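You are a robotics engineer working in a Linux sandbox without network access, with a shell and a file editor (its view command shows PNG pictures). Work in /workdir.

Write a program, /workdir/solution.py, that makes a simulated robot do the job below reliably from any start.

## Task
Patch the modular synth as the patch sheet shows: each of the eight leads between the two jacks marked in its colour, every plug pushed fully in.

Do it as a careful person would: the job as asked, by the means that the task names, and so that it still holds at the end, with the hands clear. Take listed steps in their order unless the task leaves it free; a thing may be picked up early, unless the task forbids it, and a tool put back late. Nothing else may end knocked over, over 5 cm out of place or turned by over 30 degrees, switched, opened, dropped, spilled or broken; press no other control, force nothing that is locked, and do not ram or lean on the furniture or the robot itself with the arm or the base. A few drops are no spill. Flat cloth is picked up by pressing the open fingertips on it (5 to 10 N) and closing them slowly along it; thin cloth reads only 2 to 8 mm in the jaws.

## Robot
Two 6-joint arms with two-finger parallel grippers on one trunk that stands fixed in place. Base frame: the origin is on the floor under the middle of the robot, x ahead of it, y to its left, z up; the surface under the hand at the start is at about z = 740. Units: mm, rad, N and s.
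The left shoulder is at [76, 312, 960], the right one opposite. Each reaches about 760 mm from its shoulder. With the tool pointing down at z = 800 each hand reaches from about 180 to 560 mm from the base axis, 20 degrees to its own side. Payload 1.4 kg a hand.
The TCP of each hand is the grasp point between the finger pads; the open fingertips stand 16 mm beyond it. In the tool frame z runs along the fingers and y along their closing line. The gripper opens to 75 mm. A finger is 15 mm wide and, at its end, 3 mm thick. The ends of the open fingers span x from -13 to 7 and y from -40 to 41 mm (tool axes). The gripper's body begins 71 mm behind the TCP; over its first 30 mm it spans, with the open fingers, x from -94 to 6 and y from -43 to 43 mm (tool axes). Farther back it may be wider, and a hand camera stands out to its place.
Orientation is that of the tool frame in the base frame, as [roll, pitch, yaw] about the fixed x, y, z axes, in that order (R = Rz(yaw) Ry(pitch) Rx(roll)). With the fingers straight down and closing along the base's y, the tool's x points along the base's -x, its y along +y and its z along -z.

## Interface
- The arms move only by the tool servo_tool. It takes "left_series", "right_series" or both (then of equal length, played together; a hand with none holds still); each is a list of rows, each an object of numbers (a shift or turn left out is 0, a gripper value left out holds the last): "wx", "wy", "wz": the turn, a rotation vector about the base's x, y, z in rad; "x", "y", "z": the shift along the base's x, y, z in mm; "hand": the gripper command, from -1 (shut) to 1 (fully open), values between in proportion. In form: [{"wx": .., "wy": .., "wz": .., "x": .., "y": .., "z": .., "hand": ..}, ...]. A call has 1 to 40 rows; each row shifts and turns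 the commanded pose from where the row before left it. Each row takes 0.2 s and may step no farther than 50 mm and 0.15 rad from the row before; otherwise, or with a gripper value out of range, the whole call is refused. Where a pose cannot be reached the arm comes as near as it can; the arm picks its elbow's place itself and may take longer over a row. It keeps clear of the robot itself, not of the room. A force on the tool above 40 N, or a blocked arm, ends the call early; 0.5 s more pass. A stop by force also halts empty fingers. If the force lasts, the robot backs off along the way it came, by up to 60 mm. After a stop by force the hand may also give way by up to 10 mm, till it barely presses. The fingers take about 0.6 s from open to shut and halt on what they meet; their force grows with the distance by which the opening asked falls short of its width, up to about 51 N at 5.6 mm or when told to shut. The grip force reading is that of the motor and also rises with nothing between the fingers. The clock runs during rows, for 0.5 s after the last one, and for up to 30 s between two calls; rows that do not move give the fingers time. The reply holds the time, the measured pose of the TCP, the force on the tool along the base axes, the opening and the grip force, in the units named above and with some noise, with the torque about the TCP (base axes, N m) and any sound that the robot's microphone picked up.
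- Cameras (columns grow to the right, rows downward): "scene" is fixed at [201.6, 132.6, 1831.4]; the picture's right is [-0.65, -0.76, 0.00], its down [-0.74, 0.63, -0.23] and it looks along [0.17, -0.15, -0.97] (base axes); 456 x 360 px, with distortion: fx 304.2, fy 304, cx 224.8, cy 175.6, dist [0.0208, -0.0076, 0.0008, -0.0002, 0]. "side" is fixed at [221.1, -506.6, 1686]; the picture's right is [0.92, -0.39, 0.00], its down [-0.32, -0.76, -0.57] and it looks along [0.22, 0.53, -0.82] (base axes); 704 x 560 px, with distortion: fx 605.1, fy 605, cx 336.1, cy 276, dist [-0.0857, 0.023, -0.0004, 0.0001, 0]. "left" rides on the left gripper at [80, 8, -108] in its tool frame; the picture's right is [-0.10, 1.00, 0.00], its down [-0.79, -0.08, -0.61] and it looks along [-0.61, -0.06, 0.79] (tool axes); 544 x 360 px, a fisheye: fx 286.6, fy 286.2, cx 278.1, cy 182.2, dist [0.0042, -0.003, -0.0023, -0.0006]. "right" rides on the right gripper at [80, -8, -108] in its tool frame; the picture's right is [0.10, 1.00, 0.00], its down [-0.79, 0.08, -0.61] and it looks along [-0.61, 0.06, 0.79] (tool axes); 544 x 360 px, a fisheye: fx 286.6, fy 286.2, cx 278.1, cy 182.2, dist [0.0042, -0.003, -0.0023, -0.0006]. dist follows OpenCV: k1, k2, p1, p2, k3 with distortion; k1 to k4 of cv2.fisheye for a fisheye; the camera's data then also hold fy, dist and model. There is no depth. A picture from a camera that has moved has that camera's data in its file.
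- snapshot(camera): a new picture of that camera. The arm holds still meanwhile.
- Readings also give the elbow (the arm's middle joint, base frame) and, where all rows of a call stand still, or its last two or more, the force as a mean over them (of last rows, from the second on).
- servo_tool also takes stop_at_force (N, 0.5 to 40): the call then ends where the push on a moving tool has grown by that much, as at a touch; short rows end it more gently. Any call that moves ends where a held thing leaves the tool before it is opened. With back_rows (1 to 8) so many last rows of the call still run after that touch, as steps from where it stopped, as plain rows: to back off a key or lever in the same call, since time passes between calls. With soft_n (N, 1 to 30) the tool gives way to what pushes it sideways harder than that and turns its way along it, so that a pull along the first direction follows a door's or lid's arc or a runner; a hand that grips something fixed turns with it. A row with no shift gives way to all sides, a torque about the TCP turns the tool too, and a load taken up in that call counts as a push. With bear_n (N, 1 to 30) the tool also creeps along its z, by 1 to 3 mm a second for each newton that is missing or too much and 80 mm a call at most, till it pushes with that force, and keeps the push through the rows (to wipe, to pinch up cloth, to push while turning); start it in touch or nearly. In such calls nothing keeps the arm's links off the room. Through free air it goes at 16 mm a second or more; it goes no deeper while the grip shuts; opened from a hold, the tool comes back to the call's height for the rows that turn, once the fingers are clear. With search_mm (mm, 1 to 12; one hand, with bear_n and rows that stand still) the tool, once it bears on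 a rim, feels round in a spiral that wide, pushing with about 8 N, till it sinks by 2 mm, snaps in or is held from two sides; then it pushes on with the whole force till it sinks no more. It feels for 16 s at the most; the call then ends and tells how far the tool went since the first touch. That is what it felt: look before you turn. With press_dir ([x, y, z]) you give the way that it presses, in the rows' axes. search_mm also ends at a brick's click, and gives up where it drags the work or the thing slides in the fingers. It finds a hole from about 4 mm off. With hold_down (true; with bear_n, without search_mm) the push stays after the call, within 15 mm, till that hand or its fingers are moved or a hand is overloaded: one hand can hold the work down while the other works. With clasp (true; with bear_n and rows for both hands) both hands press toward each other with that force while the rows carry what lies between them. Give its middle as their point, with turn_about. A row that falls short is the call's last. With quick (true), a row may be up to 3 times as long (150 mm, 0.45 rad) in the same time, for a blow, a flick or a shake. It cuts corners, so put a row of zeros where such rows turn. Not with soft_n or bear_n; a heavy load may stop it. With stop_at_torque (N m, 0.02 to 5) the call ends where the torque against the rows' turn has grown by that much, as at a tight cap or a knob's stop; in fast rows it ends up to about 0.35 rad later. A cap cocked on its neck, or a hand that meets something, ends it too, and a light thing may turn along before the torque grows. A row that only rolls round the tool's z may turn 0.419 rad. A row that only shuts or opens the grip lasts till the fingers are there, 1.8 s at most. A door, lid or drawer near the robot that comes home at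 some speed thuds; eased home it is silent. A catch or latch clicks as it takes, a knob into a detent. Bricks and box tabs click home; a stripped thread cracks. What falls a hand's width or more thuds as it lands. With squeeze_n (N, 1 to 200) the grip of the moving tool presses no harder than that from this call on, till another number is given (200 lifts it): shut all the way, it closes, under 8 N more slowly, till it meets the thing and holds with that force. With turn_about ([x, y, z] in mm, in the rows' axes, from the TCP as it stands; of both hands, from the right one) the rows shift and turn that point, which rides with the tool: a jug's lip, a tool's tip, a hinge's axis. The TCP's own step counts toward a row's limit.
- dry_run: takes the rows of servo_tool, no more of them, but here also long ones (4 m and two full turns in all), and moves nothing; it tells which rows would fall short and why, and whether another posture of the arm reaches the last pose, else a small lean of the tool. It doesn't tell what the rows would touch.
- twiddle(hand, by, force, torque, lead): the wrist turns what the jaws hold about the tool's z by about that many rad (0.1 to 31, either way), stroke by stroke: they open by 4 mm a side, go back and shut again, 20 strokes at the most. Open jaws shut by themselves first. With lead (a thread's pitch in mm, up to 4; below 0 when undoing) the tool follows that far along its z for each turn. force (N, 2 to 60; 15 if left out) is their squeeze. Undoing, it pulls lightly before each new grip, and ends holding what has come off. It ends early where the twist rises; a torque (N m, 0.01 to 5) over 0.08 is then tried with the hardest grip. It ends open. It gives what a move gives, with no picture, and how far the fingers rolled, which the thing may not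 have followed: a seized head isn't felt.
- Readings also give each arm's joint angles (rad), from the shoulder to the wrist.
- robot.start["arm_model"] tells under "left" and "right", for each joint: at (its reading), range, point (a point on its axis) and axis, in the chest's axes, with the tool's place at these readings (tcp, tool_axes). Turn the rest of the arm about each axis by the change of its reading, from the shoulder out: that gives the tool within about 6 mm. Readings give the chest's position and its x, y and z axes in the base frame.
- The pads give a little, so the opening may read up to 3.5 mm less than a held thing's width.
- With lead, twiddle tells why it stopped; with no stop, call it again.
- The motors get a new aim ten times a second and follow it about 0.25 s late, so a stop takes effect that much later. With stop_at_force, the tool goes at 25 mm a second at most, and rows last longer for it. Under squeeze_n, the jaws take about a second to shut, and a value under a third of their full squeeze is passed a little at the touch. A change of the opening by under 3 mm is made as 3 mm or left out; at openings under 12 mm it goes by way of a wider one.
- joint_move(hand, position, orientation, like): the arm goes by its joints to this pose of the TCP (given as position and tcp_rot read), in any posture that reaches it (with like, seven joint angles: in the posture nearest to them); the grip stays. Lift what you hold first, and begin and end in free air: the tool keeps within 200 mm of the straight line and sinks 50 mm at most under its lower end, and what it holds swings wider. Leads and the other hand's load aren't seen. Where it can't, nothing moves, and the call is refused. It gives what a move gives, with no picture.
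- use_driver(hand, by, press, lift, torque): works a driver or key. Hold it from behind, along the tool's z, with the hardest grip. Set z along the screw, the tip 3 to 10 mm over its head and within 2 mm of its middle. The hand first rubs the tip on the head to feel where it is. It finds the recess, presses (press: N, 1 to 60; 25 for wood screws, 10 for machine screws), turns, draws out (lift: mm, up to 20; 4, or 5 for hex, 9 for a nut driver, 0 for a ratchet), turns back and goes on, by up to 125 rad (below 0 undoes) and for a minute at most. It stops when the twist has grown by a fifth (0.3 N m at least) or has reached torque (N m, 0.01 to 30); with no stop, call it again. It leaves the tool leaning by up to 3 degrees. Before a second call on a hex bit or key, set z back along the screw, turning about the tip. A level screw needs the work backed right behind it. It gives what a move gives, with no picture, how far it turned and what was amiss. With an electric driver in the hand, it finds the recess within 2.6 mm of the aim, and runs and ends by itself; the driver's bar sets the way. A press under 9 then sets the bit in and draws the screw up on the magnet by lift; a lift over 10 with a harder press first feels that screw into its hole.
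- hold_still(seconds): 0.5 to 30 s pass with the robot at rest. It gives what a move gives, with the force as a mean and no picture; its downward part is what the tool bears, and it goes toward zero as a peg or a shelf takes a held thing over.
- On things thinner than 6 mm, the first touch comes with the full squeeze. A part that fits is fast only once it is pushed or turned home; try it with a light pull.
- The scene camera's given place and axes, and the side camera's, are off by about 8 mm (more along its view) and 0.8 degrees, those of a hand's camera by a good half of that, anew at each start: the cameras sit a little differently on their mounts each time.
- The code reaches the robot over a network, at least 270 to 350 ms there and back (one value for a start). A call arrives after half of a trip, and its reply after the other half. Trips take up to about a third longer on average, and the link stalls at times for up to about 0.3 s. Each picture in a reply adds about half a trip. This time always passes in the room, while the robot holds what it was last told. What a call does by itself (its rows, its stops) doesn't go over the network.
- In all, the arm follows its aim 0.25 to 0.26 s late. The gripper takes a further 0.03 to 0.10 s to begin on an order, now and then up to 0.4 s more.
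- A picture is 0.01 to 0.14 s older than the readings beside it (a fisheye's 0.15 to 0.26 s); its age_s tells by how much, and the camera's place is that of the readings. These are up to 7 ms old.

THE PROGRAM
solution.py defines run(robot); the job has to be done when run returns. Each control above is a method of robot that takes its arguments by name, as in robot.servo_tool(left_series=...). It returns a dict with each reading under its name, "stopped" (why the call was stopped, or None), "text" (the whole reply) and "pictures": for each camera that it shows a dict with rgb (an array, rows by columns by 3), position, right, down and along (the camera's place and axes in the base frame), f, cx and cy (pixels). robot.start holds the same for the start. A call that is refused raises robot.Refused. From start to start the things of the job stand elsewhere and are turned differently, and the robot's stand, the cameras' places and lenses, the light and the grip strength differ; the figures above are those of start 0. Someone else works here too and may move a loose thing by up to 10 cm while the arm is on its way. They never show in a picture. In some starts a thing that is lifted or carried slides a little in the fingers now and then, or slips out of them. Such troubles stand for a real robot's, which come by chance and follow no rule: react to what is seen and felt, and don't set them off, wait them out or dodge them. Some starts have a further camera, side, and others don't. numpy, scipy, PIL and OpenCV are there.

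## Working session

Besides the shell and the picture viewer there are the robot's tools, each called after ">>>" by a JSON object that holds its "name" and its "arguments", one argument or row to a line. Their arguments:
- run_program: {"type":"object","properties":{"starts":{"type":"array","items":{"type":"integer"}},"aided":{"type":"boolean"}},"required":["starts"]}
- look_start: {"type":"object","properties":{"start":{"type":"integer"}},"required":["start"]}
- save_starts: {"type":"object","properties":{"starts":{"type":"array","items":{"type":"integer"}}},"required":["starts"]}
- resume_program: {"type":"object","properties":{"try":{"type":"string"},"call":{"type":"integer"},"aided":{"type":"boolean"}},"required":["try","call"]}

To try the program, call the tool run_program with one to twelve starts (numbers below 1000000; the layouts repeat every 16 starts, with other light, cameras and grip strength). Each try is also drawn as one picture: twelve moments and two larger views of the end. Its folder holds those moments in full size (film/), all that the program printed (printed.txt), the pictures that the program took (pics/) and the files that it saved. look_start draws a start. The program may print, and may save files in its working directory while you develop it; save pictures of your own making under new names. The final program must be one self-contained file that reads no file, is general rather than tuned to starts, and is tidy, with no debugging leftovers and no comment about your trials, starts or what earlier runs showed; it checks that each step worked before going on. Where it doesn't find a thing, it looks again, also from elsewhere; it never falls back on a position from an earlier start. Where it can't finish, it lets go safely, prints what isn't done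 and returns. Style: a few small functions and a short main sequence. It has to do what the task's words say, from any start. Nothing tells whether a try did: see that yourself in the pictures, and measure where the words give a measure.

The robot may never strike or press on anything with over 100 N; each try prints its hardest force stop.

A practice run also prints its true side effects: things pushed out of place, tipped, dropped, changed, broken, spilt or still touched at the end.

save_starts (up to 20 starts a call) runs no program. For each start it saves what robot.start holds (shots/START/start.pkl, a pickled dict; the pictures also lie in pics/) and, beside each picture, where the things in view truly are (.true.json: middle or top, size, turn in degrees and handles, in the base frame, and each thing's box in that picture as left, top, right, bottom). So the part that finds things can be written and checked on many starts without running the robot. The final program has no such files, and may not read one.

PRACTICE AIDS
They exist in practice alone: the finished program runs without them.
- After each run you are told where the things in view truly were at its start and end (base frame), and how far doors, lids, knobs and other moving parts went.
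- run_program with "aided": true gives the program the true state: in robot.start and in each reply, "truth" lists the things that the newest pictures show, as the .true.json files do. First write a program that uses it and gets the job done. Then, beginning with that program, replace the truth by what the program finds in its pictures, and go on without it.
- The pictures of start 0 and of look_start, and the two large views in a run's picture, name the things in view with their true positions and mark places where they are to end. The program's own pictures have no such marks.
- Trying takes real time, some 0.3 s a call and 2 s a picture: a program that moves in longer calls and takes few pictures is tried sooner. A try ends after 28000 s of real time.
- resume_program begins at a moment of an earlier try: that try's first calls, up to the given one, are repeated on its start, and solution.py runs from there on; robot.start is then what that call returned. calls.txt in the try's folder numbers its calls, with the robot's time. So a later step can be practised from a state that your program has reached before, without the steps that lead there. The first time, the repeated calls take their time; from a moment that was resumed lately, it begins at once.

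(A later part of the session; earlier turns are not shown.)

```bash
cd /workdir; cat src/y_main.py; cat dev/ed.py
```

```text
# ---------------------------------------------------------------- the job

STEPS, ROUNDS = 14, 3


def best_grasp(bench, plugs, arms, plan):
    """The best choice of arm and plug, given a cost for each arm; None if there is none."""
    choices = [(grasp.cost + cost - 8 * plug.score + RNG.random(), arm, plug) for arm, cost in arms.items()
               for plug in plugs for grasp in [plan(bench, arm, plug)] if grasp]
    return min(choices, key=lambda choice: choice[0])[1:] if choices else None


def move_lead(bench, colour, plugs, setbacks):
    """Lays a plug that no arm can take for plugging where one can."""
    choice = best_grasp(bench, plugs, dict.fromkeys(bench.arms.values(), 0), loose_grasp)
    if len(bench.open_jacks(colour)) == 2 and (not choice or setbacks % 3 == 2):
        return fetch_by_cord(bench, colour, plugs[0])
    gap, height = norm(bench.off_wall(plugs[0].middle)), plugs[0].middle[2] - TABLE
    if 0 < gap < 18 and height < 25 and (not choice or (gap < 15 and height < 10 and setbacks % 2 == 0)):
        return pull_from_wall(bench, colour, plugs[0])
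    if not choice:
        raise Setback('no plug can be reached')
    say('relocate', colour, choice[0].hand)
    take(bench, choice[0], colour, choice[1], loose_grasp)
    lay_down(bench, choice[0], colour)


def plug_one_end(bench, colour, setbacks):
    plugs = find_lead(bench, colour, setbacks % 2 == 0)
    jacks = reachable_jacks(bench, colour)
    choice = best_grasp(bench, plugs, {arm: min(costs.values()) for arm, costs in jacks.items()}, plugging_grasp)
    if not choice:
        return move_lead(bench, colour, plugs, setbacks)
    arm, plug = choice
    arm.colour = colour  # DEV
    jack = min(jacks[arm], key=jacks[arm].get)
    say('take', colour, arm.hand, jack, (bench.local(plug.middle) - jack_place((bench.filled_jacks(colour) or [jack])[0]) * [0, 1, 0] + [65, 0, 0])[:2].round())
    take(bench, arm, colour, plug, plugging_grasp)
    if len(bench.open_jacks(colour)) == 2:
        swing_over(bench, arm, colour, bench.before_synth(jack_place(jack)[1], 75))
    depth = set_in_jack(bench, arm, jack)
    bench.plugged.add(jack)
    seat(bench, arm, jack, depth)
    say('DONE', colour, jack, arm.snapped)


def put_away(bench, arm, colour):
    """Lays down a held plug; whatever else may hang in the fingers is brought low over the table."""
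    if arm.holds_plug():
        arm.shift(30 * UP, step=6)
    if not (arm.holds_plug() and tried(lay_down, bench, arm, colour)) and arm.pose()[0][2] > 840:
        spot = bench.before_synth(np.clip(bench.local(arm.pose()[0])[1], -170, 170), 85)
        arm.follow([raised(arm, arm.joints(), 880), hanging_over(arm, spot, 900), hanging_over(arm, spot, 800)])


def free_hand(bench, arm, colour):
    """Empties a hand after a setback, and draws it back."""
    at_jack = any(norm(arm.pose()[0] - bench.jack(jack)) < 50 for jack in bench.plugged - bench.seated)
    if arm.width is not None and not at_jack:
        tried(put_away, bench, arm, colour)
    if arm.width is not None or arm.pose()[0][2] < 850:
        tried(let_go, arm)


def next_step(bench, colour, setbacks):
    calibrate_arms(bench)
    for jack in bench.patch[colour]:
        if jack in bench.plugged - bench.seated:
            return seat(bench, return_to(bench, jack), jack, 7)
    plug_one_end(bench, colour, setbacks)


def patch_lead(bench, colour):
    setbacks, bench.misses = 0, []
    for _ in range(STEPS):
        if colour not in unpatched(bench):
            return
        if not tried(next_step, bench, colour, setbacks):
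            setbacks += 1
            for arm in bench.arms.values():
                free_hand(bench, arm, colour)
            if setbacks % 2 == 0:
                tried(check_synth, bench)


def check_plugs(bench):
    """Looks at the panel from four places, and notes the plugs that no longer sit on their nuts."""
    views = [look_at(bench, bench.place([-25, y, 0]), 50, np.array([-120, aside, 125]))
             for y, aside in ((90, 70), (70, -50), (-70, 50), (-90, -70))]
    bench.seated = {jack for jack in bench.seated if any(foot_shown(bench, view, jack, 2) > 0.3 for view in views)}
    for arm in bench.arms.values():
        arm.popped = False


def unpatched(bench):
    return [colour for colour in COLOURS if not bench.seated.issuperset(bench.patch.get(colour, [None]))]


def patch_all(bench):
    """Works from left to right, so that no lead has to pass under another."""
    for _ in range(ROUNDS):
        for colour in sorted(COLOURS, key=lambda colour: bench.patch[colour][1][1]):
            patch_lead(bench, colour)
        if any(arm.popped for arm in bench.arms.values()):
            tried(check_plugs, bench)


def run(robot):
    bench = Bench(robot)
    if all(any(tried(step, bench) for _ in range(2)) for step in (find_synth, read_patch, survey_leads)):
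        patch_all(bench)
    for arm in bench.arms.values():
        tried(park, arm)
    print('Not patched: ' + ', '.join(unpatched(bench)) if unpatched(bench) else 'All leads are patched.')
def sub(f,a,b):
    f='/workdir/src/'+f; s=open(f).read(); assert s.count(a)==1,(f,a,s.count(a)); open(f,'w').write(s.replace(a,b))
def cut(f,a,b,new):
    f='/workdir/src/'+f; s=open(f).read(); i=s.index(a); j=s.index(b,i) if b else len(s); open(f,'w').write(s[:i]+new+s[j:])
```

```bash
cd /workdir; cat src/h_plug_in.py; cat src/c_panel.py
```

```text
# ---------------------------------------------------------------- plugging in

FLEX = 1.6  # what the wrist gives under one more nudge, unknown to the readings
INSIDE = 2.4  # a tip that is deeper than this cannot be resting on the nut or the panel
PECKS = (((0.5, 0), (2, 0), (-1, 0)), ((0.5, 0), (0.5, 1.2), (0.5, -1.2), (2.2, 0), (-1.2, 0)))


def plan_insertion(bench, arm, jack, tip, slant):
    """The cost and the tool axes of the best way to hold a plug over a jack, or None.

    The plug is tilted where the camera would otherwise be too low to see the panel well."""
    hole = bench.jack(jack)
    square = np.arctan2(bench.synth[1][1, 0], bench.synth[1][0, 0])
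    azimuth, tilt = grid(square + np.radians(np.arange(-65, 66, 5)), np.radians(np.arange(-4, 13, 2)))
    R = leaning(azimuth, slant - tilt)
    _, margin, gap = bench.clearance(arm, hole - 11 * UP - R @ tip, R, 9)
    margin = np.minimum(margin, inverse(arm.hand, hole + 30 * UP - R @ tip, R)[1])
    outward = np.abs(jack_place(jack)[1] + 100 * np.sin(azimuth - square))
    eye = R[:, 2] @ (arm.mount[0] - tip)
    cost = (np.abs(azimuth - square) + 1.5 * np.abs(azimuth - arm.radial(hole)) + 130 * tilt ** 2
            + (np.maximum(32 - eye, 0) / 6) ** 2 + np.maximum(2.5 - gap, 0) / 2
            + 6 * np.maximum(0.25 - margin, 0) + np.maximum(outward - 125, 0) / 20)
    cost[(margin < 0.04) | (gap < -4) | (outward > 190) | (eye < 17)] = np.inf
    return (cost.min(), R[cost.argmin()]) if np.isfinite(cost.min()) else None


def tip_at(slant, reach):
    return GRIP_POINT + reach * np.array([np.sin(slant), 0, np.cos(slant)])


def reachable_jacks(bench, colour):
    """For each arm that reaches an open jack of a lead, the cost of each such jack; the back row comes first."""
    reachable = {}
    for arm in bench.arms.values():
        for jack in bench.open_jacks(colour):
            plan = plan_insertion(bench, arm, jack, tip_at(0.92, TIP_REACH), 0.92)
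            if plan:
                reachable.setdefault(arm, {})[jack] = plan[0] - 2 * (jack[0] == (colour != 'black'))
    return reachable


def holding_axes(bench, arm, jack):
    plan = plan_insertion(bench, arm, jack, arm.tip, arm.slant())
    if not plan:
        raise Setback('the plug cannot be brought to the jack as it is held')
    R = plan[1]
    say('plan', jack, arm.hand, 'az', np.degrees(np.arctan2(R[1, 2], R[0, 2])), 'lean', np.degrees(np.arccos(-R[2, 2])), 'cost', plan[0], 'eye', R[2] @ (arm.mount[0] - arm.tip))
    return R


def watch_lowering(bench, arm, hole, R, swing, rise):
    """Lowers the held plug toward a jack; gives the views of its own camera and those from the side."""
    other = bench.arms[OTHER[arm.hand]]
    way = [arm.solve(hole + height * UP + aside * R[:, 1] - R @ arm.tip, R)
           for height, aside in ((42, 6), (29, -6), (16, 0))]
    balls, radii = arm.outline(np.array([arm.joints(), way[0], way[-1]]))
    offset = 220 * (np.sin(rise) * UP - np.cos(rise) * heading(np.arctan2(R[1, 2], R[0, 2]) + swing * SIDE[arm.hand]))
    beside = balls.reshape(-1, 3), np.tile(radii, 3)
    goal = viewpoint(bench, other, around(hole + 26 * UP, 12, 12, 20), offset, beside)
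    other.follow([raised(other, other.joints(), 900), raised(other, goal, 900), goal], opening=SLIT, still=2)
    own, side = [], [bench.look(other)]
    for goal in way:
        carry(arm, [goal] * 2, 15)
        own.append(bench.look(arm))
        side.append(bench.look(other, 3 if side[-1].met else 7))
    park(other)
    return own, side


def measure_grip(bench, arm, jack, R, round_):
    """Finds with both cameras how the plug sits in the fingers; tells whether they showed it clearly."""
    hole = bench.jack(jack)
    carry(arm, [arm.solve(hole + 52 * UP - 45 * unit(R[:, 2] * [1, 1, 0]) - R @ arm.tip, R)], 20)
    own, side = watch_lowering(bench, arm, hole, R, *((1.3, 0.42), (1.05, 0.6), (1.5, 0.65))[round_])
    say('held', [v.met for v in own], [v.met for v in side], norm(side[-1].t - hole))
    rec('grip', tip0=arm.tip, axis0=arm.axis, hole=hole, colour=arm.colour, hand=arm.hand)
    if not own[-1].met or not side[-1].met:
        return False
    poses = [arm.tool_of(view) for view in own]
    fits = [(contrast, *held_plug(side, poses, tip, arm.axis, unit(tip - arm.mount[0])))
            for tip, contrast in held_tips(own, arm.mount, arm.tip, arm.axis)]
    contrast, tip, axis, clarity = max(fits, key=lambda fit: fit[0] + fit[3], default=(0, None, None, 0))
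    if clarity: say('side', (tip - arm.tip) @ arm.axis, contrast, len(fits), (tip - arm.tip) @ np.cross(arm.axis, [0, 1, 0]), np.degrees(np.arctan2(axis[0], axis[2]) - arm.slant()), clarity, truth(arm.colour))  # DEV
    if clarity < (0.25, 0.2, 0.12)[round_]:
        return False
    arm.tip, arm.axis = tip, axis
    return True


def hover(bench, arm, aim, R):
    """Brings the held tip to just above a point."""
    for height in (5, 2.5, 2, 2):
        arm.move(aim + height * UP - R @ arm.tip, R, step=6, still=1)
        if not bench.look(arm, 4).met and not bench.look(arm).met:
            raise Setback('the panel is not to be seen')
        miss = arm.tip_place() - aim
        say('hover', miss)
        if height < 5 and norm(miss[:2]) < 0.9 and 0.5 < miss[2] < 3.5:
            return


def easing(arm, rock):
    """A small turn about the held tip toward the plug's standing upright, but for that rock forth or back."""
    (p, R), tip = arm.pose(), arm.tip_place()
    w = np.cross(R @ arm.axis, -UP) + rock * R[:, 1]
    w = unit(w) * min(norm(w), 0.06)
    return w * (inverse(arm.hand, tip + turn(w) @ (p - tip), turn(w) @ R)[1] > 0.02)


def press(bench, arm, hole, most, deepest):
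    """Pushes the held plug down, harder each time, till it snaps in or that force or depth is reached.

    A pin that leans wedges in the jack, so the plug is set upright, twirled a little, and rocked where it stalls.
    A snap can come just short of home, so one more push follows it. Gives the tip's depth (0 if it has slid off the
    jack), and whether it has sunk in so far that the plug will stand."""
    most = min(most, 4300 / abs(jacobian(arm.hand, arm.joints(), hole)[2, 3]))
    depth, first, sunk, flex, felt, stalls, met = hole[2] - arm.tip_place()[2], None, 0, 0, np.zeros(3), 0, True
    for twirl in np.outer([-0.08, 0.08] * 8, UP):
        inside, force = depth > INSIDE, max(felt[2], -0.65 * arm.force[2])
        more, stalls = force < (most if inside else 9), stalls + (inside and sunk < 0.5 and force > 11)
        if arm.snapped or depth > deepest or not (more or (inside and stalls <= 5)):
            break
        spin = inside * (twirl + easing(arm, 0.06 * np.sin(stalls * np.pi / 2)))
        if not tried(arm.nudge, -sunk * UP, 0.3 * felt * [1, 1, 0] - 4.5 * more * UP, spin) or arm.snapped:
            break
        met = bench.look(arm, 4).met
        flex, miss = 0 if met else flex + FLEX * more, arm.tip_place() - hole
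        say('push', met > 0, miss + flex * UP, 'cmd', arm.force, 'felt', arm.read('force'), stalls, truth(arm.colour))
        if met and norm(miss[:2]) > 5:
            depth = 0
            break
        depth, sunk = (-miss[2], max(-miss[2] - depth, 0)) if met else (max(depth, -miss[2] - flex), 0)
        first, felt = first or depth, arm.read('force') * (1 if depth > INSIDE else UP)
    if arm.snapped and arm.command is not None:
        tried(arm.nudge, -UP, -5 * UP, -twirl)
        say('after', arm.tip_place() - hole, arm.read('force'))
    tried(arm.relax)
    return depth, arm.snapped or depth > max(5 if met else 3.6, (first or depth) + 1)


def sweep(bench, arm, hole, R):
    """Circles a jack with the held pin, to push away a cord that lies on its nut."""
    hover(bench, arm, hole, R)
    angles = np.arange(1, 13) * np.pi / 4
    tips = hole + np.minimum(4 * angles, 11)[:, None] * heading(angles) - np.minimum(angles / 2, 1)[:, None] * UP
    arm.follow([arm.solve(tip - R @ arm.tip, R) for tip in (*tips, tips[-1] + 12 * UP)], step=5)
    arm.move(hole + 10 * UP - R @ arm.tip, R, step=6)


def find_hole(bench, arm, hole, R, pecks):
    """Sets the tip on the jack and pushes; where it doesn't sink in, tries a little to one side. Gives the depth."""
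    for ahead, aside in pecks:
        aim = hole + ahead * unit(R[:, 2] * [1, 1, 0]) + aside * R[:, 1]
        hover(bench, arm, aim, R)
        arm.nudge((aim - arm.tip_place()) * [0.7, 0.7, 1])
        depth, stands = press(bench, arm, hole, 14, 6.5)
        if stands:
            return depth
        arm.shift((2 * max(depth, 0) + 7) * UP, step=4)
        if depth > INSIDE + 0.5:
            break
    return 0


def set_in_jack(bench, arm, jack):
    """Puts the pin of the held plug so far into a jack that the plug stands there by itself; gives the depth."""
    arm.snapped, pecks = False, list(PECKS)
    carry(arm, [raised(arm, arm.joints(), 850)], 20)
    for round_ in range(3):
        if pecks and measure_grip(bench, arm, jack, holding_axes(bench, arm, jack), round_):
            R = holding_axes(bench, arm, jack)
            if jack in bench.blocked:
                sweep(bench, arm, bench.jack(jack), R)
            depth = find_hole(bench, arm, bench.jack(jack), R, pecks.pop(0))
            if depth or arm.snapped:
                return depth
        arm.shift(25 * UP, step=10)
    raise Setback('the hole was not found')


def upright_hold(bench, arm, jack):
    """The most upright hold on a plug in a jack, where the wrist is strongest: cost, tool axes and slant."""
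    for slant in np.radians([20, 26, 32, 38, 44, 50]):
        plan = plan_insertion(bench, arm, jack, tip_at(slant, TIP_REACH + 1.5) + [3, 0, -2], slant)
        if plan:
            return plan[0] + 10 * slant, plan[1], slant
    return np.inf, None, None


def regrip(bench, arm, goal, R):
    p, now = arm.pose()
    way = turn(np.outer([0.25, 0.5, 0.75, 1], rotvec(R @ now.T))) @ now
    arm.follow([arm.solve(*pose) for pose in zip(np.linspace(p, goal + 3 * UP, 5)[1:], way)], step=8, still=1)
    for _ in range(4):
        bench.look(arm)
        say('regrip', arm.pose()[0] - goal)
        if norm(arm.pose()[0] - goal) < 2:
            break
        arm.move(goal, R, step=4, still=1)
    arm.grip(0)


def foot_shown(bench, view, jack, height):
    """How plainly a view shows the body of a jack's plug at that height over the nut, from 0 to 1."""
    colour = next(colour for colour, pair in bench.patch.items() if jack in pair)
    foot = bench.jack(jack) + height * UP + 4.5 * unit((view.t - bench.jack(jack)) * [1, 1, 0])
    say('foot', jack, view.met, sample(colour_strength(view, colour), view.project(foot)))
    return sample(colour_strength(view, colour), view.project(foot)) if view.met else 0


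def comes_out(bench, arm):
    """Lifts the held plug a little, and tells whether it followed."""
    height = arm.tip_place()[2]
    arm.shift(20 * UP, step=4)
    return bench.look(arm).met and arm.tip_place()[2] > height + 12


def sits_home(bench, arm, jack):
    return foot_shown(bench, bench.look(arm), jack, 1.2) > 0.6


def press_home(bench, arm, jack, depth):
    """With the open fingers beside a plug that is partly in: takes it anew and presses till it is home.

    That is when it sits on the nut and has snapped or, as a snap may go unheard, has borne the hardest push. A plug
    that has snapped but isn't seen on the nut is pressed once more; one that won't go in is drawn out again."""
    hole = bench.jack(jack)
    _, R, slant = upright_hold(bench, arm, jack)
    if R is None:
        raise Setback('the plug cannot be pressed from here')
    say('upright', np.degrees(slant))
    arm.axis, arm.tip = -UP @ R, tip_at(slant, TIP_REACH + 1.5) + [3, 0, -2]
    for most in (26, 30, 30):
        snapped_before, arm.snapped = arm.snapped, False
        arm.grip(20)
        regrip(bench, arm, hole - min(depth, 9) * UP - R @ arm.tip, R)
        if arm.read('opening') < 6.5:
            if snapped_before:
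                return
            bench.plugged.discard(jack)
            raise Setback('the plug does not stand in its jack')
        depth = press(bench, arm, hole, most, 18)[0]
        if snapped_before or ((arm.snapped or most > 26) and sits_home(bench, arm, jack)):
            return
        if not arm.snapped and (most > 26 or depth == 0):
            break
    bench.blocked.add(jack)
    if comes_out(bench, arm):
        bench.plugged.discard(jack)
    raise Setback('the plug did not snap in')


def seat(bench, arm, jack, depth):
    """Presses a plug home that stands in its jack, and draws the hand back."""
    if not (arm.snapped and sits_home(bench, arm, jack)):
        arm.grip(20)
        press_home(bench, arm, jack, depth)
    bench.seated.add(jack)
    arm.grip(NARROW)
    arm.shift(-45 * arm.pose()[1][:, 2], step=12)


def return_to(bench, jack):
    """Brings open fingers back to a plug that stands in its jack; gives the arm."""
    arm = min(bench.arms.values(), key=lambda arm: upright_hold(bench, arm, jack)[0])
    _, R, slant = upright_hold(bench, arm, jack)
    if R is None:
        raise Setback('the jack is out of reach')
    arm.snapped, goal = False, bench.jack(jack) - R @ tip_at(slant, TIP_REACH)
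    travel(bench, arm, arm.solve(goal - 60 * R[:, 2], R), opening=20, still=1)
    bench.look(arm)
    arm.move(goal - 25 * R[:, 2], R, step=8, still=1)
    bench.look(arm)
    return arm

# ---------------------------------------------------------------- the hand in its own camera

def nominal_mount(hand):
    s = SIDE[hand]
    R = np.array([[-0.0976 * s, -0.787, -0.6092], [0.9952, -0.0772 * s, -0.0597 * s], [0, -0.612, 0.7908]])
    return np.array([80, 8 * s, -108.0]), Rotation.from_matrix(R).as_matrix()


def fit_mount(hand, pictures):
    """The camera's true place on the gripper, from the outline of the open fingers."""
    z = np.arange(14, -31, -2.0)
    outer = np.interp(-z, [-14, -10, -5, 0, 10, 20, 30], [40.1, 40.8, 41.7, 42.4, 44.4, 48.2, 52.45])
    back = np.interp(-z, [-14, -10, 0, 30], [-7, -11, -18.9, -36.9])
    edges = []
    for s in (1, -1):
        for line, lighter in ((np.c_[7 + 0 * z, s * outer, z], s), (np.c_[back, s * 37.5 + 0 * z, z], -s)):
            edges += [(*p, *a, 0, lighter, 0) for p, a in zip(line, unit(np.gradient(line, axis=0)))]
        edges += [(x, s * 37.5, 16, 1, 0, 0, 0, -s, 0.5) for x in (-3, 0, 3)]
        edges += [(7, s * 38.6, 16, 0, 1, 0, 0, 0, 1)] * 4
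    X, along, lighter = np.split(np.array(edges), 3, axis=1)
    view = View(dict(pictures[0], rgb=np.max([p['rgb'] for p in pictures], axis=0)), *nominal_mount(hand))
    fit_regions(view, np.r_[X + 2 * lighter, X + 5 * lighter, X - 1.2 * lighter],
                np.repeat([1, 1, -1], len(X)), view.t, 7, 0.01)
    met, seen = fit_edges(view, X, along, lighter, 10, 0.01, (4, 3, 2, 2))
    return (view.t, view.R) if met.sum() > 0.6 * seen.sum() else None


def gripper_mask(view, opening):
    """Marks the pixels that the fingers and the gripper's body hide; the view is in tool axes."""
    clear = np.zeros(view.grey.shape, np.float32)
    clear[3:300, 3:-3] = 1
    for s in (1, -1):
        outline = [(7, 16, 3), (-5, 16, 2), (7, 0, 6), (7, -20, 12), (-31, -20, 8), (7, -40, 23), (7, -62, 30),
                   (-60, -50, 20)]
        corners = np.array([(x, s * (opening / 2 + y), z) for x, z, thick in outline for y in (0, thick)])
        cv2.fillConvexPoly(clear, cv2.convexHull(view.project(corners).astype(np.int32)), 0)
    cv2.fillConvexPoly(clear, cv2.convexHull(view.project(np.array(
        [(x, y, z) for x in (8, -60) for y in (-55, 55) for z in (-58, -80)])).astype(np.int32)), 0)
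    return cv2.erode(clear, np.ones((3, 3)))


# ---------------------------------------------------------------- the synth's panel

MODULE = 55.0
ROWS = (-44.6, -10.5)
DARK_MODULES = (1, 4)
NUT = 2.0


def module_tone(y):
    return np.where(np.isin((3 * MODULE - y) // MODULE, DARK_MODULES), -1.0, 1.0)


def panel_regions():
    """Points of the panel and of its black front wall, with their tone."""
    x, y = grid([-59, -51, -38, -33, -23, -18, -3, 6, 15, 51, 59], (np.arange(48) - 23.5) * MODULE / 8)
    tone = module_tone(y) * np.where((x > -54) & (x < -28), -1, 1)
    wall_y, wall_z = grid(np.arange(-154, 155, 14.0), [-4, -14, -30])
    return (np.r_[np.c_[x, y, 0 * x], np.c_[0 * wall_y - 65, wall_y, wall_z]], np.r_[tone, -np.ones(len(wall_y))])


def panel_edges(eye):
    """Points on the panel's edges, each with the edge's direction and its lighter side.

    To an eye beyond one of the synth's ends, the rim of the wooden cheek stands for that edge."""
    edges = []
    for y in np.add.outer((np.arange(6) - 2.5) * MODULE, np.arange(-21, 22, 6)).ravel():
        tone = module_tone(y)
        edges += [(-27.5, y, 0, 0, 1, 0, tone, 0, 0), (-54.7, y, 0, 0, 1, 0, -tone, 0, 0)]
        if tone > 0:
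            edges.append((-63.05, y, 0, 0, 1, 0, 1, 0, 0))
    for y in MODULE * np.array([-3, -2, -1, 1, 2, 3]):
        lighter = np.sign(module_tone(y + 1) - module_tone(y - 1)) if abs(y) < 150 else -np.sign(y)
        rim = float(abs(y) > 150 and (y - eye[1]) * lighter > eye[2] / 2)
        edges += [(x, y - rim * lighter / 2, rim, 1, 0, 0, 0, lighter, 0) for x in np.r_[-61, -58, -23:61:5]]
    return np.split(np.array(edges, float), 3, axis=1)


def search_panel(view, xs, height, slope, scale):
    """Rough place and axes of the panel, or of its drawing, wherever it is in the picture."""
    X, tone = panel_regions()
    X, tone = scale * X[X[:, 2] == 0][::5], tone[X[:, 2] == 0][::5]
    image = np.dstack([cv2.GaussianBlur(view.grey, (0, 0), 2), view.clear])
    places = np.stack(grid(xs, np.arange(-330, 331, 9.0), [height]), 1)
    found = []
    for yaw in np.radians(np.arange(-30, 31, 4)):
        axes = about(2, yaw) @ about(1, -slope)
        values = sample(image, view.project(places[:, None] + X @ axes.T))
        likeness = correlation(values[..., 0], tone, values[..., 1] > 0.99)
        found.append((likeness.max(), places[likeness.argmax()], axes))
    return max(found, key=lambda f: f[0])[1:]


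def register(view, frame, shift, lean, scale=1.0):
    """Moves the view's camera to where the panel in that frame says it is; tells whether that worked.

    The edges are fitted from one beginning after another, till most of them are met."""
    place, axes = frame
    t0, R0 = view.t, view.R
    X, tone = panel_regions()
    used = (X[:, 2] == 0) | (scale == 1)
    points, along, lighter = panel_edges((t0 - place) @ axes / scale)
    edges = place + scale * points @ axes.T, along @ axes.T, lighter @ axes.T
    fit_regions(view, place + scale * X[used] @ axes.T, tone[used], view.t + 130 * view.R[:, 2], shift, lean)
    starts = [(view.t, view.R, ()), (t0, R0, (14, 10)), (t0 + 5 * UP, R0, ())]
    starts += [(t0 + RNG.normal(0, 3, 3), R0 @ turn(RNG.normal(0, 0.02, 3)), (10,)) for _ in range(20)]
    best = -np.inf, 0, 0, t0, R0
    for i, (view.t, view.R, wider) in enumerate(starts):
        met, seen = map(np.sum, fit_edges(view, *edges, shift, lean, (*wider, 6, 4, 3, 2, 2)))
        best = max(best, (met - norm(view.t - t0), met, seen, view.t, view.R), key=lambda fit: fit[0])
        if i > 0 and (best[1] > 0.68 * best[2] or best[2] < 70):
            break
    _, view.met, seen, view.t, view.R = best
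    if view.met < max(70, 0.4 * seen, min(7 * norm(view.t - t0), 120)):
        view.t, view.R, view.met = t0, R0, 0
    return view.met > 0


def locate_panel(view, xs, height, slope=0.0, scale=1.0):
    """The frame of the panel, or of its drawing, as this view's camera sees it; None if it doesn't."""
    place, axes = search_panel(view, xs, height, slope, scale)
    t0, R0 = view.t, view.R
    register(view, (place, axes), 12, 0.05, scale)
    back, t = R0 @ view.R.T, view.t
    view.t, view.R = t0, R0
    return (t0 + back @ (place - t), back @ axes) if view.met > 120 else None


def jack_place(jack):
    row, column = jack
    return np.array([ROWS[row], (5.5 - column) * MODULE / 2, NUT])


# ---------------------------------------------------------------- colours and the patch sheet

CHROMA = {'red': (1.0, 0.55), 'orange': (0.52, 0.82), 'yellow': (0.05, 1.1), 'green': (-0.74, 0.14),
          'blue': (-0.42, -0.72), 'purple': (0.34, -0.52), 'pink': (0.46, -0.04)}
COLOURS = (*CHROMA, 'black')
SHEET_SLOPE, SHEET_SCALE = np.radians(60), 1.195


def chroma(rgb):
    r, g, b = np.moveaxis(np.log(rgb + 12), -1, 0)
    return np.stack([r - g, (r + g) / 2 - b], -1)


def likeness_to(colour, tint):
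    """0 for no trace of the colour, 1 for its full strength."""
    aim = np.array(CHROMA[colour])
    along = tint @ unit(aim)
    across = np.abs(tint @ unit([aim[1], -aim[0]]))
    return along / norm(aim) * np.clip(2 - across / (0.07 + 0.16 * np.abs(along)), 0, 1)


def read_sheet(view, frame):
    """The two jacks of each colour, as (row, column); None unless every mark is plain to see."""
    place, axes = frame
    jacks = [(row, column) for row in (0, 1) for column in range(12)]
    ring = heading(np.arange(12) * np.pi / 6)
    dots = SHEET_SCALE * np.array([jack_place(j) * [1, 1, 0] for j in jacks])[:, None]
    inner, middle, outer = (view.project(place + (dots + r * ring) @ axes.T) for r in (2.0, 3.8, 7.6))
    if sample(view.clear, outer).min() < 0.5:
        return None
    rim = np.median(sample(view.rgb, outer), 1)
    white = np.median(chroma(rim[np.argsort(-rim.sum(1))[:12]]), 0)
    tint = chroma(sample(view.rgb, inner).mean(1)) - white
    marks = {colour: likeness_to(colour, tint) for colour in CHROMA}
    marks['black'] = (np.median(sample(view.grey, outer), 1) - sample(view.grey, middle).mean(1)) * (norm(tint) < 0.3)
    patch = {}
    for colour, strength in marks.items():
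        order = np.argsort(-strength)
        if strength[order[1]] < max(0.25, 1.4 * strength[order[2]]):
            return None
        patch[colour] = sorted(jacks[i] for i in order[:2])
    return patch if len({j for pair in patch.values() for j in pair}) == 2 * len(COLOURS) else None
```

```bash
cd /workdir; cat src/g_take.py
```

```text
# ---------------------------------------------------------------- taking a plug

GRIP_POINT = np.array([-2, 0, 11.7])
TIP_REACH = 26.5
NARROW, WIDE = 16.0, 44.0
Grasp = namedtuple('Grasp', 'cost p R way opening')


def tilted(plug, slope):
    """The plug with its rear end lifted or lowered to a slope."""
    ahead = unit(plug.axis * [1, 1, 0])
    axis = np.cos(slope) * ahead - np.sin(slope) * UP
    return Plug(plug.middle + 19 * (plug.axis - axis), axis, plug.score)


def best_hold(bench, arm, plug, holds, most_slant=180):
    """The best pose for the fingers around a plug, or None.

    Each hold has its own cost, the slant of the fingers to the plug, their twist, distance from the tip and opening."""
    index, roll = grid(np.arange(len(holds)), np.radians(np.arange(-180, 180, 5)))
    cost, slant, twist, reach, opening = np.array(holds, float)[index].T
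    slant, axis = np.radians(slant)[:, None], about(2, np.radians(twist)) @ plug.axis
    level = unit(np.cross(axis, UP) + [1e-6, 0, 0])
    way = np.cos(roll)[:, None] * np.cross(axis, level) + np.sin(roll)[:, None] * level
    x, z = np.sin(slant) * axis - np.cos(slant) * way, np.cos(slant) * axis + np.sin(slant) * way
    R, way = np.stack([x, np.cross(z, x), z], -1), np.sign(slant) * way
    sunk = max(0, TABLE + 4.5 - plug.middle[2])
    corner = np.clip((slant % np.pi - 1.5) / 0.7, 0, 1) * [6, 0, 0.8]
    p = plug.middle + sunk * UP + (MIDDLE - reach)[:, None] * axis - (R @ (GRIP_POINT + corner)[..., None])[..., 0]
    before = p - 40 * way + 10 * UP
    margin = np.minimum(inverse(arm.hand, p, R)[1], inverse(arm.hand, before, R)[1])
    margin[np.arctan2(x @ plug.axis, z @ plug.axis) > np.radians(most_slant)] = 0
    gap, dig = np.full(len(p), -np.inf), np.zeros(len(p))
    for width in np.unique(opening):
        i = np.flatnonzero((opening == width) & (margin > 0.05) & (way[:, 2] < 0.2))
        dig[i] = TABLE - carried(p[i], R[i], finger_points(width))[..., 2].min(1)
        i = i[dig[i] < 3]
        gap[i] = np.minimum(bench.clearance(arm, p[i], R[i], width, 5)[2],
                            bench.clearance(arm, before[i], R[i], WIDE)[2])
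    failed = sum(((R * axes).sum((1, 2)) > 2.85) for at, axes in bench.misses if norm(at - plug.middle) < 20)
    cost, gap = cost + 2 * failed, np.where(failed > 1, -np.inf, gap)
    cost += np.maximum(dig, 0) + np.maximum(14 - gap, 0) / 4 + 4 * np.maximum(0.25 - margin, 0) + 0.7 * (1 + way[:, 2])
    i = np.argmin(cost + 1e3 * (gap < 4))
    return Grasp(cost[i], p[i] - sunk * UP, R[i], way[i], opening[i]) if gap[i] >= 4 else None


def loose_grasp(bench, arm, plug):
    """The best way to take a plug just for moving it, or None."""
    return best_hold(bench, arm, plug, [
        (abs(slant - 85) / 30 + flip / 90 + abs(twist) / 8 + (MIDDLE - reach) / 3,
         slant - flip, twist, reach, 22 + twist ** 2 / 130)
        for slant in (58, 72, 90, 108, 122, 133) for flip in (0, 180)
        for twist in (0, -22, 22, -40, 40, -54, 54, -66, 66) for reach in (MIDDLE, 20)])


def plugging_grasp(bench, arm, plug, twists=(0, -20, 20, -36, 36)):
    """The best way to take a plug so that it can be plugged in, or None.

    A plug that its cord lifts only a little is pressed flat by the hand's heel, so it is taken as a lying one."""
    rise, grasp = -plug.axis[2], None
    if rise < 0.45:
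        grasp = best_hold(bench, arm, tilted(plug, 0), [
            (abs(slant - 52) / 5 + abs(twist) / 9, slant, twist,
             TIP_REACH - np.clip(30 * rise + abs(twist) / 12, 0, 3.5), NARROW + abs(twist) / 2)
            for slant in (46, 49, 52, 55, 57.5, 60) for twist in twists], 61)
    if rise > 0.25 and not grasp:
        grasp = best_hold(bench, arm, plug, [
            (abs(slant - 45) / 7 + (TIP_REACH - reach) / 3 + abs(twist) / 9 + (opening == NARROW),
             slant, twist, reach, opening + abs(twist) / 4)
            for slant in (41, 45, 49, 53, 56.5) for reach in (TIP_REACH, 23.5)
            for twist in twists for opening in (28, NARROW)[:1 if twist else 2]], 57)
    return grasp


def look_closer(bench, arm, colour, plug, shift):
    view = bench.look(arm, 0)
    found = refine_plug([(view, colour_map(bench, view, colour))], plug.middle, plug.axis, shift, 0.03 * shift)
    say('closer', found.middle - plug.middle, np.degrees(np.arccos(min(1, found.axis @ plug.axis))), found.score)
    if found.score < 0.32:
        raise Setback('the plug is no longer there')
    return laid_flat(found, view)._replace(middle=found.middle) if plug.axis[2] == 0 else found


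def descend(arm, goal, R, way, beyond):
    """Goes along the way in short steps, to so far beyond the goal or until the hand is held up."""
    most, stalls = min(11 - arm.read('force') @ way, 15), 0
    for _ in range(10):
        left = (goal - arm.pose()[0]) @ way
        arm.move(goal + (3.5 - left) * way, R)
        now = (goal - arm.pose()[0]) @ way
        stalls = stalls + 1 if left - now < 1.5 else 0
        say('down', now, (arm.pose()[0] - goal) @ R[:, 1], arm.read('force'), arm.read('moment') @ R[:, 1])
        if now < 1.5 - beyond or stalls > np.clip(now // 2.5, 0, 2) or -arm.read('force') @ way > most:
            return


def approach(bench, arm, colour, plug, plan):
    """Brings the open fingers close to a plug; gives the plug as last seen and the grasp for it."""
    grasp = plan(bench, arm, plug)
    travel(bench, arm, arm.solve(grasp.p - 55 * grasp.way + 10 * UP, grasp.R), opening=SLIT, still=1)
    bench.look(arm)
    arm.move(grasp.p - 38 * grasp.way + 5 * UP, grasp.R, opening=max(WIDE, grasp.opening), step=10, still=2)
    near = look_closer(bench, arm, colour, plug, 5.0)
    again = plan(bench, arm, near)
    if again and norm(rotvec(again.R @ grasp.R.T)) < 0.5:
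        plug, grasp = near, again
    elif near.axis @ plug.axis < 0.98:
        raise Setback('the plug lies otherwise than it seemed')
    arm.move(grasp.p + near.middle - plug.middle - 18 * grasp.way, grasp.R,
             step=10, opening=max(32, grasp.opening), still=1)
    near = look_closer(bench, arm, colour, near, 1.5)
    return near, grasp._replace(p=grasp.p + near.middle - plug.middle)


def grip_plug(bench, arm, colour, plug, plan):
    """Grips a plug and notes how it sits in the fingers."""
    plug, grasp = approach(bench, arm, colour, plug, plan)
    lying = carried(grasp.p, grasp.R, finger_points(0))[:, 2].min() < TABLE + 5
    arm.move(grasp.p - (9 if lying else 6) * grasp.way, grasp.R, opening=grasp.opening, step=5, still=1)
    descend(arm, grasp.p, grasp.R, grasp.way, 12 if lying else 3.5)
    if lying and arm.read('moment') @ grasp.R[:, 1] < -0.7:
        steeper = grasp.R @ about(1, -0.08)
        say('steeper')
        descend(arm, grasp.p + (grasp.R - steeper) @ GRIP_POINT, steeper, grasp.way, 12)
    p, R = arm.pose()
    short = (grasp.p - p) @ grasp.way
    plug = tilted(plug, 0) if lying else plug
    arm.axis = about(1, 0 if lying else 0.07) @ unit((plug.axis @ R) * [1, 0, 1])
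    arm.tip = ((plug.middle - lying * (short - 3) * grasp.way - p) @ R) * [1, 0, 1] + MIDDLE * arm.axis
    arm.grip(0)
    say('opening', arm.read('opening'), 'tip', arm.tip, 'slant', np.degrees(arm.slant()), 'cost', grasp.cost, 'way', grasp.way, 'short', short, grasp.opening, 'twist', np.degrees(np.arcsin(plug.axis @ R[:, 1])))
    if not arm.holds_plug():
        raise Setback('the plug was missed')
    arm.shift(25 * UP - 15 * grasp.way, step=12)
    if short > 4.5 and not lying and plan is plugging_grasp:
        raise Setback('the grip is too shallow')


def take(bench, arm, colour, plug, plan):
    """Takes a plug; a way that fails is noted, so that another is chosen next time."""
    try:
        grip_plug(bench, arm, colour, plug, plan)
    except Setback:
        bench.misses.append((plug.middle, arm.pose()[1]))
        raise


def let_go(arm):
    arm.grip(30)
    arm.shift(-30 * arm.pose()[1][:, 2], step=12)
    arm.follow([raised(arm, arm.joints(), 860)], step=20)


def pull_from_wall(bench, colour, plug):
    """Slides a finger down between the synth's wall and a plug that lies against it, and draws the plug out."""
    step = bench.off_wall(plug.middle)
    out, wall = unit(step), np.r_[(plug.middle - step)[:2], TABLE + 4.5]
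    holds = [(0, slant, 0, MIDDLE, 13) for slant in (90, -90)]
    choices = [(grasp.cost + RNG.random(), arm, grasp) for arm in bench.arms.values()
               for grasp in [best_hold(bench, arm, Plug(wall + 16 * out, np.cross(out, UP), 1), holds)] if grasp]
    if not choices:
        raise Setback('the plug at the wall cannot be reached')
    _, arm, grasp = min(choices, key=lambda choice: choice[0])
    gap = ((carried(grasp.p, grasp.R, finger_points(13)[:20]) - wall) @ out).min()
    goal = grasp.p - min(gap + 1, 16 - norm(step)) * out
    say('wall', norm(step), arm.hand, grasp.cost, grasp.R[:, 2], gap, (goal - grasp.p) @ out)
    travel(bench, arm, arm.solve(goal + 25 * out + 50 * UP, grasp.R), opening=13, still=1)
    for aside, height in ((7, 25), (1, 14), (0, 11)):
        bench.look(arm)
        say('wall at', (arm.pose()[0] - goal) @ out, (arm.pose()[0] - goal)[2], arm.read('force'))
        if aside == 0 and (arm.pose()[0] - goal) @ out > 5.5:
            raise Setback('the finger does not get behind the plug')
        arm.move(goal + aside * out + height * UP, grasp.R, step=5, still=1)
    descend(arm, goal, grasp.R, -UP, 12)
    arm.grip(0)
    arm.shift(50 * out + 4 * UP, step=6)
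    say('wall opening', arm.width, arm.read('opening'))
    bench.seen[colour] = wall + 50 * out
    let_go(arm)


# ---------------------------------------------------------------- carrying a lead

HANGING = 1130.0


def carry(arm, goals, step=25.0):
    arm.follow(goals, step=step)
    if arm.read('opening') < arm.width - 1.5:
        raise Setback('the lead did not stay in the fingers')


def hanging_over(arm, point, height):
    """Joint angles from which the loose end of a held lead hangs above a point, or as near as can be."""
    lean, back = grid(np.radians([45, 35, 25, 55, 15]), np.arange(0, 200, 10))
    azimuth = arm.radial(point)
    p = np.r_[point[:2], height] - np.outer(np.sign(arm.axis[0]) * 50 + back, heading(azimuth))
    q, margin = inverse(arm.hand, p, leaning(azimuth, lean))
    return q[np.argmin(back + 30 * np.abs(lean - lean[0]) + 1e4 * (margin < 0.05))]


def swing_over(bench, arm, colour, landing):
    """Lifts a whole lead clear of the others, and lowers its free end onto a point."""
    start = bench.seen[colour]
    corner = np.array([landing[0], start[1], TABLE])
    carry(arm, [raised(arm, arm.joints(), 900), hanging_over(arm, start, HANGING)])
    bench.seen[colour] = landing
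    carry(arm, [hanging_over(arm, *stop) for stop in ((corner, HANGING), (landing, HANGING), (landing, 900))])


def open_spots(bench, colour, taker):
    """Places and headings for a plug of a loose lead, with room for the cord behind it, each with its cost."""
    others = [place for other, place in bench.seen.items() if other != colour and not bench.filled_jacks(other)]
    for inset, y, side in zip(*grid([65, 100, 135], np.arange(*bench.span, 45), [1, -1])):
        point = np.array([np.interp(y, *bench.edge) + inset, y, TABLE])
        azimuth = side * np.pi / 2 + np.clip(taker.radial(point), -0.35, 0.35)
        lead = point - np.outer([0, 70, 140, 200], heading(azimuth))
        spare = min(bench.inset(lead).min() - 60, bench.room(lead).min() - 30,
                    lead[-1, 1] + 90 - bench.span[0], bench.span[1] + 90 - lead[-1, 1])
        if spare > 0:
            yield max(40 - spare, 0) / 20 + sum(2 for place in others if norm(place - lead).min() < 70), point, azimuth


def tethered_spots(bench, colour):
    """Places and headings for a plug whose lead is in a jack: along the synth's front, each with its cost."""
    jack = bench.filled_jacks(colour)[0]
    for aside, distance, swing in zip(*grid([-130, -100, -65, 65, 100, 130], [55, 75, 95], [1.3, 1.6, 1.9])):
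        point = bench.before_synth(jack_place(jack)[1] + aside, distance)
        if bench.inset(point) > 30:
            cost = norm(point - bench.seen[colour]) / 50 + abs(abs(aside) - 115) / 20 + 3 * abs(swing - 1.45)
            taut = max(norm((point - bench.jack(jack))[:2]) - 160, 0) / 6
            yield cost + taut, point, rotvec(bench.synth[1])[2] + swing * np.sign(aside)


def handy_places(bench, colour):
    """Ways for a lead's loose plug to lie so that an arm can take it and plug it in, each with its cost."""
    for taker, costs in reachable_jacks(bench, colour).items():
        spots = tethered_spots(bench, colour) if bench.filled_jacks(colour) else open_spots(bench, colour, taker)
        for cost, point, azimuth in spots:
            plugs = [Plug(point + 4.5 * UP, heading(azimuth + error), 1) for error in (0, -0.3, 0.3)]
            grasps = [plugging_grasp(bench, taker, plug, [0]) for plug in plugs]
            if any(grasps):
                yield cost + sum(grasp.cost if grasp else 8 for grasp in grasps) / 2 + min(costs.values()), plugs[0]


def lay_down(bench, arm, colour):
    """Sets the held plug on the table where it is easy to take."""
    hold = [(0, np.degrees(arm.slant()), 0, (arm.tip - GRIP_POINT) @ arm.axis, 30)]
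    choices = [(cost + 0.4 * grasp.cost + 4 * slope + RNG.random(), plug, grasp)
               for cost, plug in handy_places(bench, colour) for slope in (0, 0.2, 0.45)
               for grasp in [best_hold(bench, arm, tilted(plug, slope), hold)] if grasp]
    if not choices:
        raise Setback('there is no place to lay the plug')
    _, plug, grasp = min(choices, key=lambda choice: choice[0])
    say('lay', plug.middle, np.degrees(np.arctan2(plug.axis[1], plug.axis[0])), np.degrees(np.arcsin(-(grasp.R @ arm.axis)[2])), _)
    if not bench.filled_jacks(colour):
        swing_over(bench, arm, colour, plug.middle - 190 * plug.axis)
    bench.seen[colour] = plug.middle
    set_down(arm, grasp, 8)


def set_down(arm, grasp, beyond):
    above = arm.solve(grasp.p - 40 * grasp.way + 10 * UP, grasp.R)
    carry(arm, [raised(arm, arm.joints(), 865), raised(arm, above, 860), above], 20)
    arm.move(grasp.p + 14 * UP, grasp.R, step=8, still=1)
    descend(arm, grasp.p, grasp.R, -UP, beyond)
    let_go(arm)


def cord_parts(bench, colour, plug):
    """Short straight parts of a loose lead's cord, away from its plugs; each is given like a plug."""
    view = look_at(bench, plug.middle - 130 * plug.axis, 70, np.array([-110, 0, 260]))
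    X = view.at_height(np.argwhere(colour_map(bench, view, colour) > 0.15)[:, ::-1], TABLE + 2)
    X = X[free_space(bench, colour)(X) & (np.abs(norm(X - plug.middle) - 150) < 60)]
    for point in RNG.permutation(X)[:120]:
        near = X[norm(X - point) < 10]
        spread, axes = np.linalg.svd(near - near.mean(0), full_matrices=False)[1:]
        if len(near) > 15 and spread[0] > 2.5 * spread[1]:
            yield Plug(near.mean(0) + 2.5 * UP, axes[0], 1)


def take_cord(bench, colour, plug):
    """Grips a loose lead near the middle of its cord; gives the arm."""
    holds = [(abs(slant - 108) / 30 + abs(twist) / 10, slant - flip, twist, MIDDLE, 28)
             for slant in (90, 108, 122, 133) for flip in (0, 180) for twist in (0, -20, 20)]
    arm = bench.arms['left' if plug.middle[1] - 150 * plug.axis[1] > 0 else 'right']
    choices = [(grasp.cost - norm(part.middle - plug.middle) / 25, grasp)
               for part in cord_parts(bench, colour, plug) for grasp in [best_hold(bench, arm, part, holds)] if grasp]
    if not choices:
        raise Setback('no part of the lead can be reached')
    grasp = min(choices, key=lambda choice: choice[0])[1]
    say('cord', len(choices), grasp.cost, grasp.p, grasp.R[:, 2], grasp.R[:, 1])
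    travel(bench, arm, arm.solve(grasp.p + 45 * UP, grasp.R), opening=grasp.opening, still=1)
    bench.look(arm)
    arm.move(grasp.p + 9 * UP, grasp.R, step=10, still=1)
    descend(arm, grasp.p, grasp.R, -UP, 12)
    arm.grip(0)
    arm.follow([raised(arm, arm.joints(), TABLE + 80)], step=15, still=1)
    view, arm.axis = bench.look(arm, 0), UP
    beside = carried(*arm.pose(), np.stack(grid([0], np.arange(-12, 12), np.arange(5, 30)), 1))
    say('cord opening', arm.read('opening'), (sample(colour_map(bench, view, colour), view.project(beside)) > 0.05).sum())
    if sample(colour_map(bench, view, colour), view.project(beside)).max() < 0.05:
        raise Setback('the cord was missed')
    return arm


def fetch_by_cord(bench, colour, plug):
    """Lifts a lead whose plugs are out of reach by its cord, and lays it down where they are easy to take."""
    arm = take_cord(bench, colour, plug)
    holds = [(0, slant, 0, MIDDLE, 30) for slant in (108, -72)]
    choices = [(cost + 0.4 * grasp.cost + RNG.random(), plug, grasp) for cost, plug in handy_places(bench, colour)
               for bend in [Plug(plug.middle - 170 * plug.axis, np.cross(plug.axis, UP), 1)]
               for grasp in [best_hold(bench, arm, bend, holds)] if grasp]
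    if not choices:
        raise Setback('there is no place to lay the lead')
    _, plug, grasp = min(choices, key=lambda choice: choice[0])
    say('lay', plug.middle, np.degrees(np.arctan2(plug.axis[1], plug.axis[0])), _)
    swing_over(bench, arm, colour, plug.middle)
    set_down(arm, grasp, 0)
```

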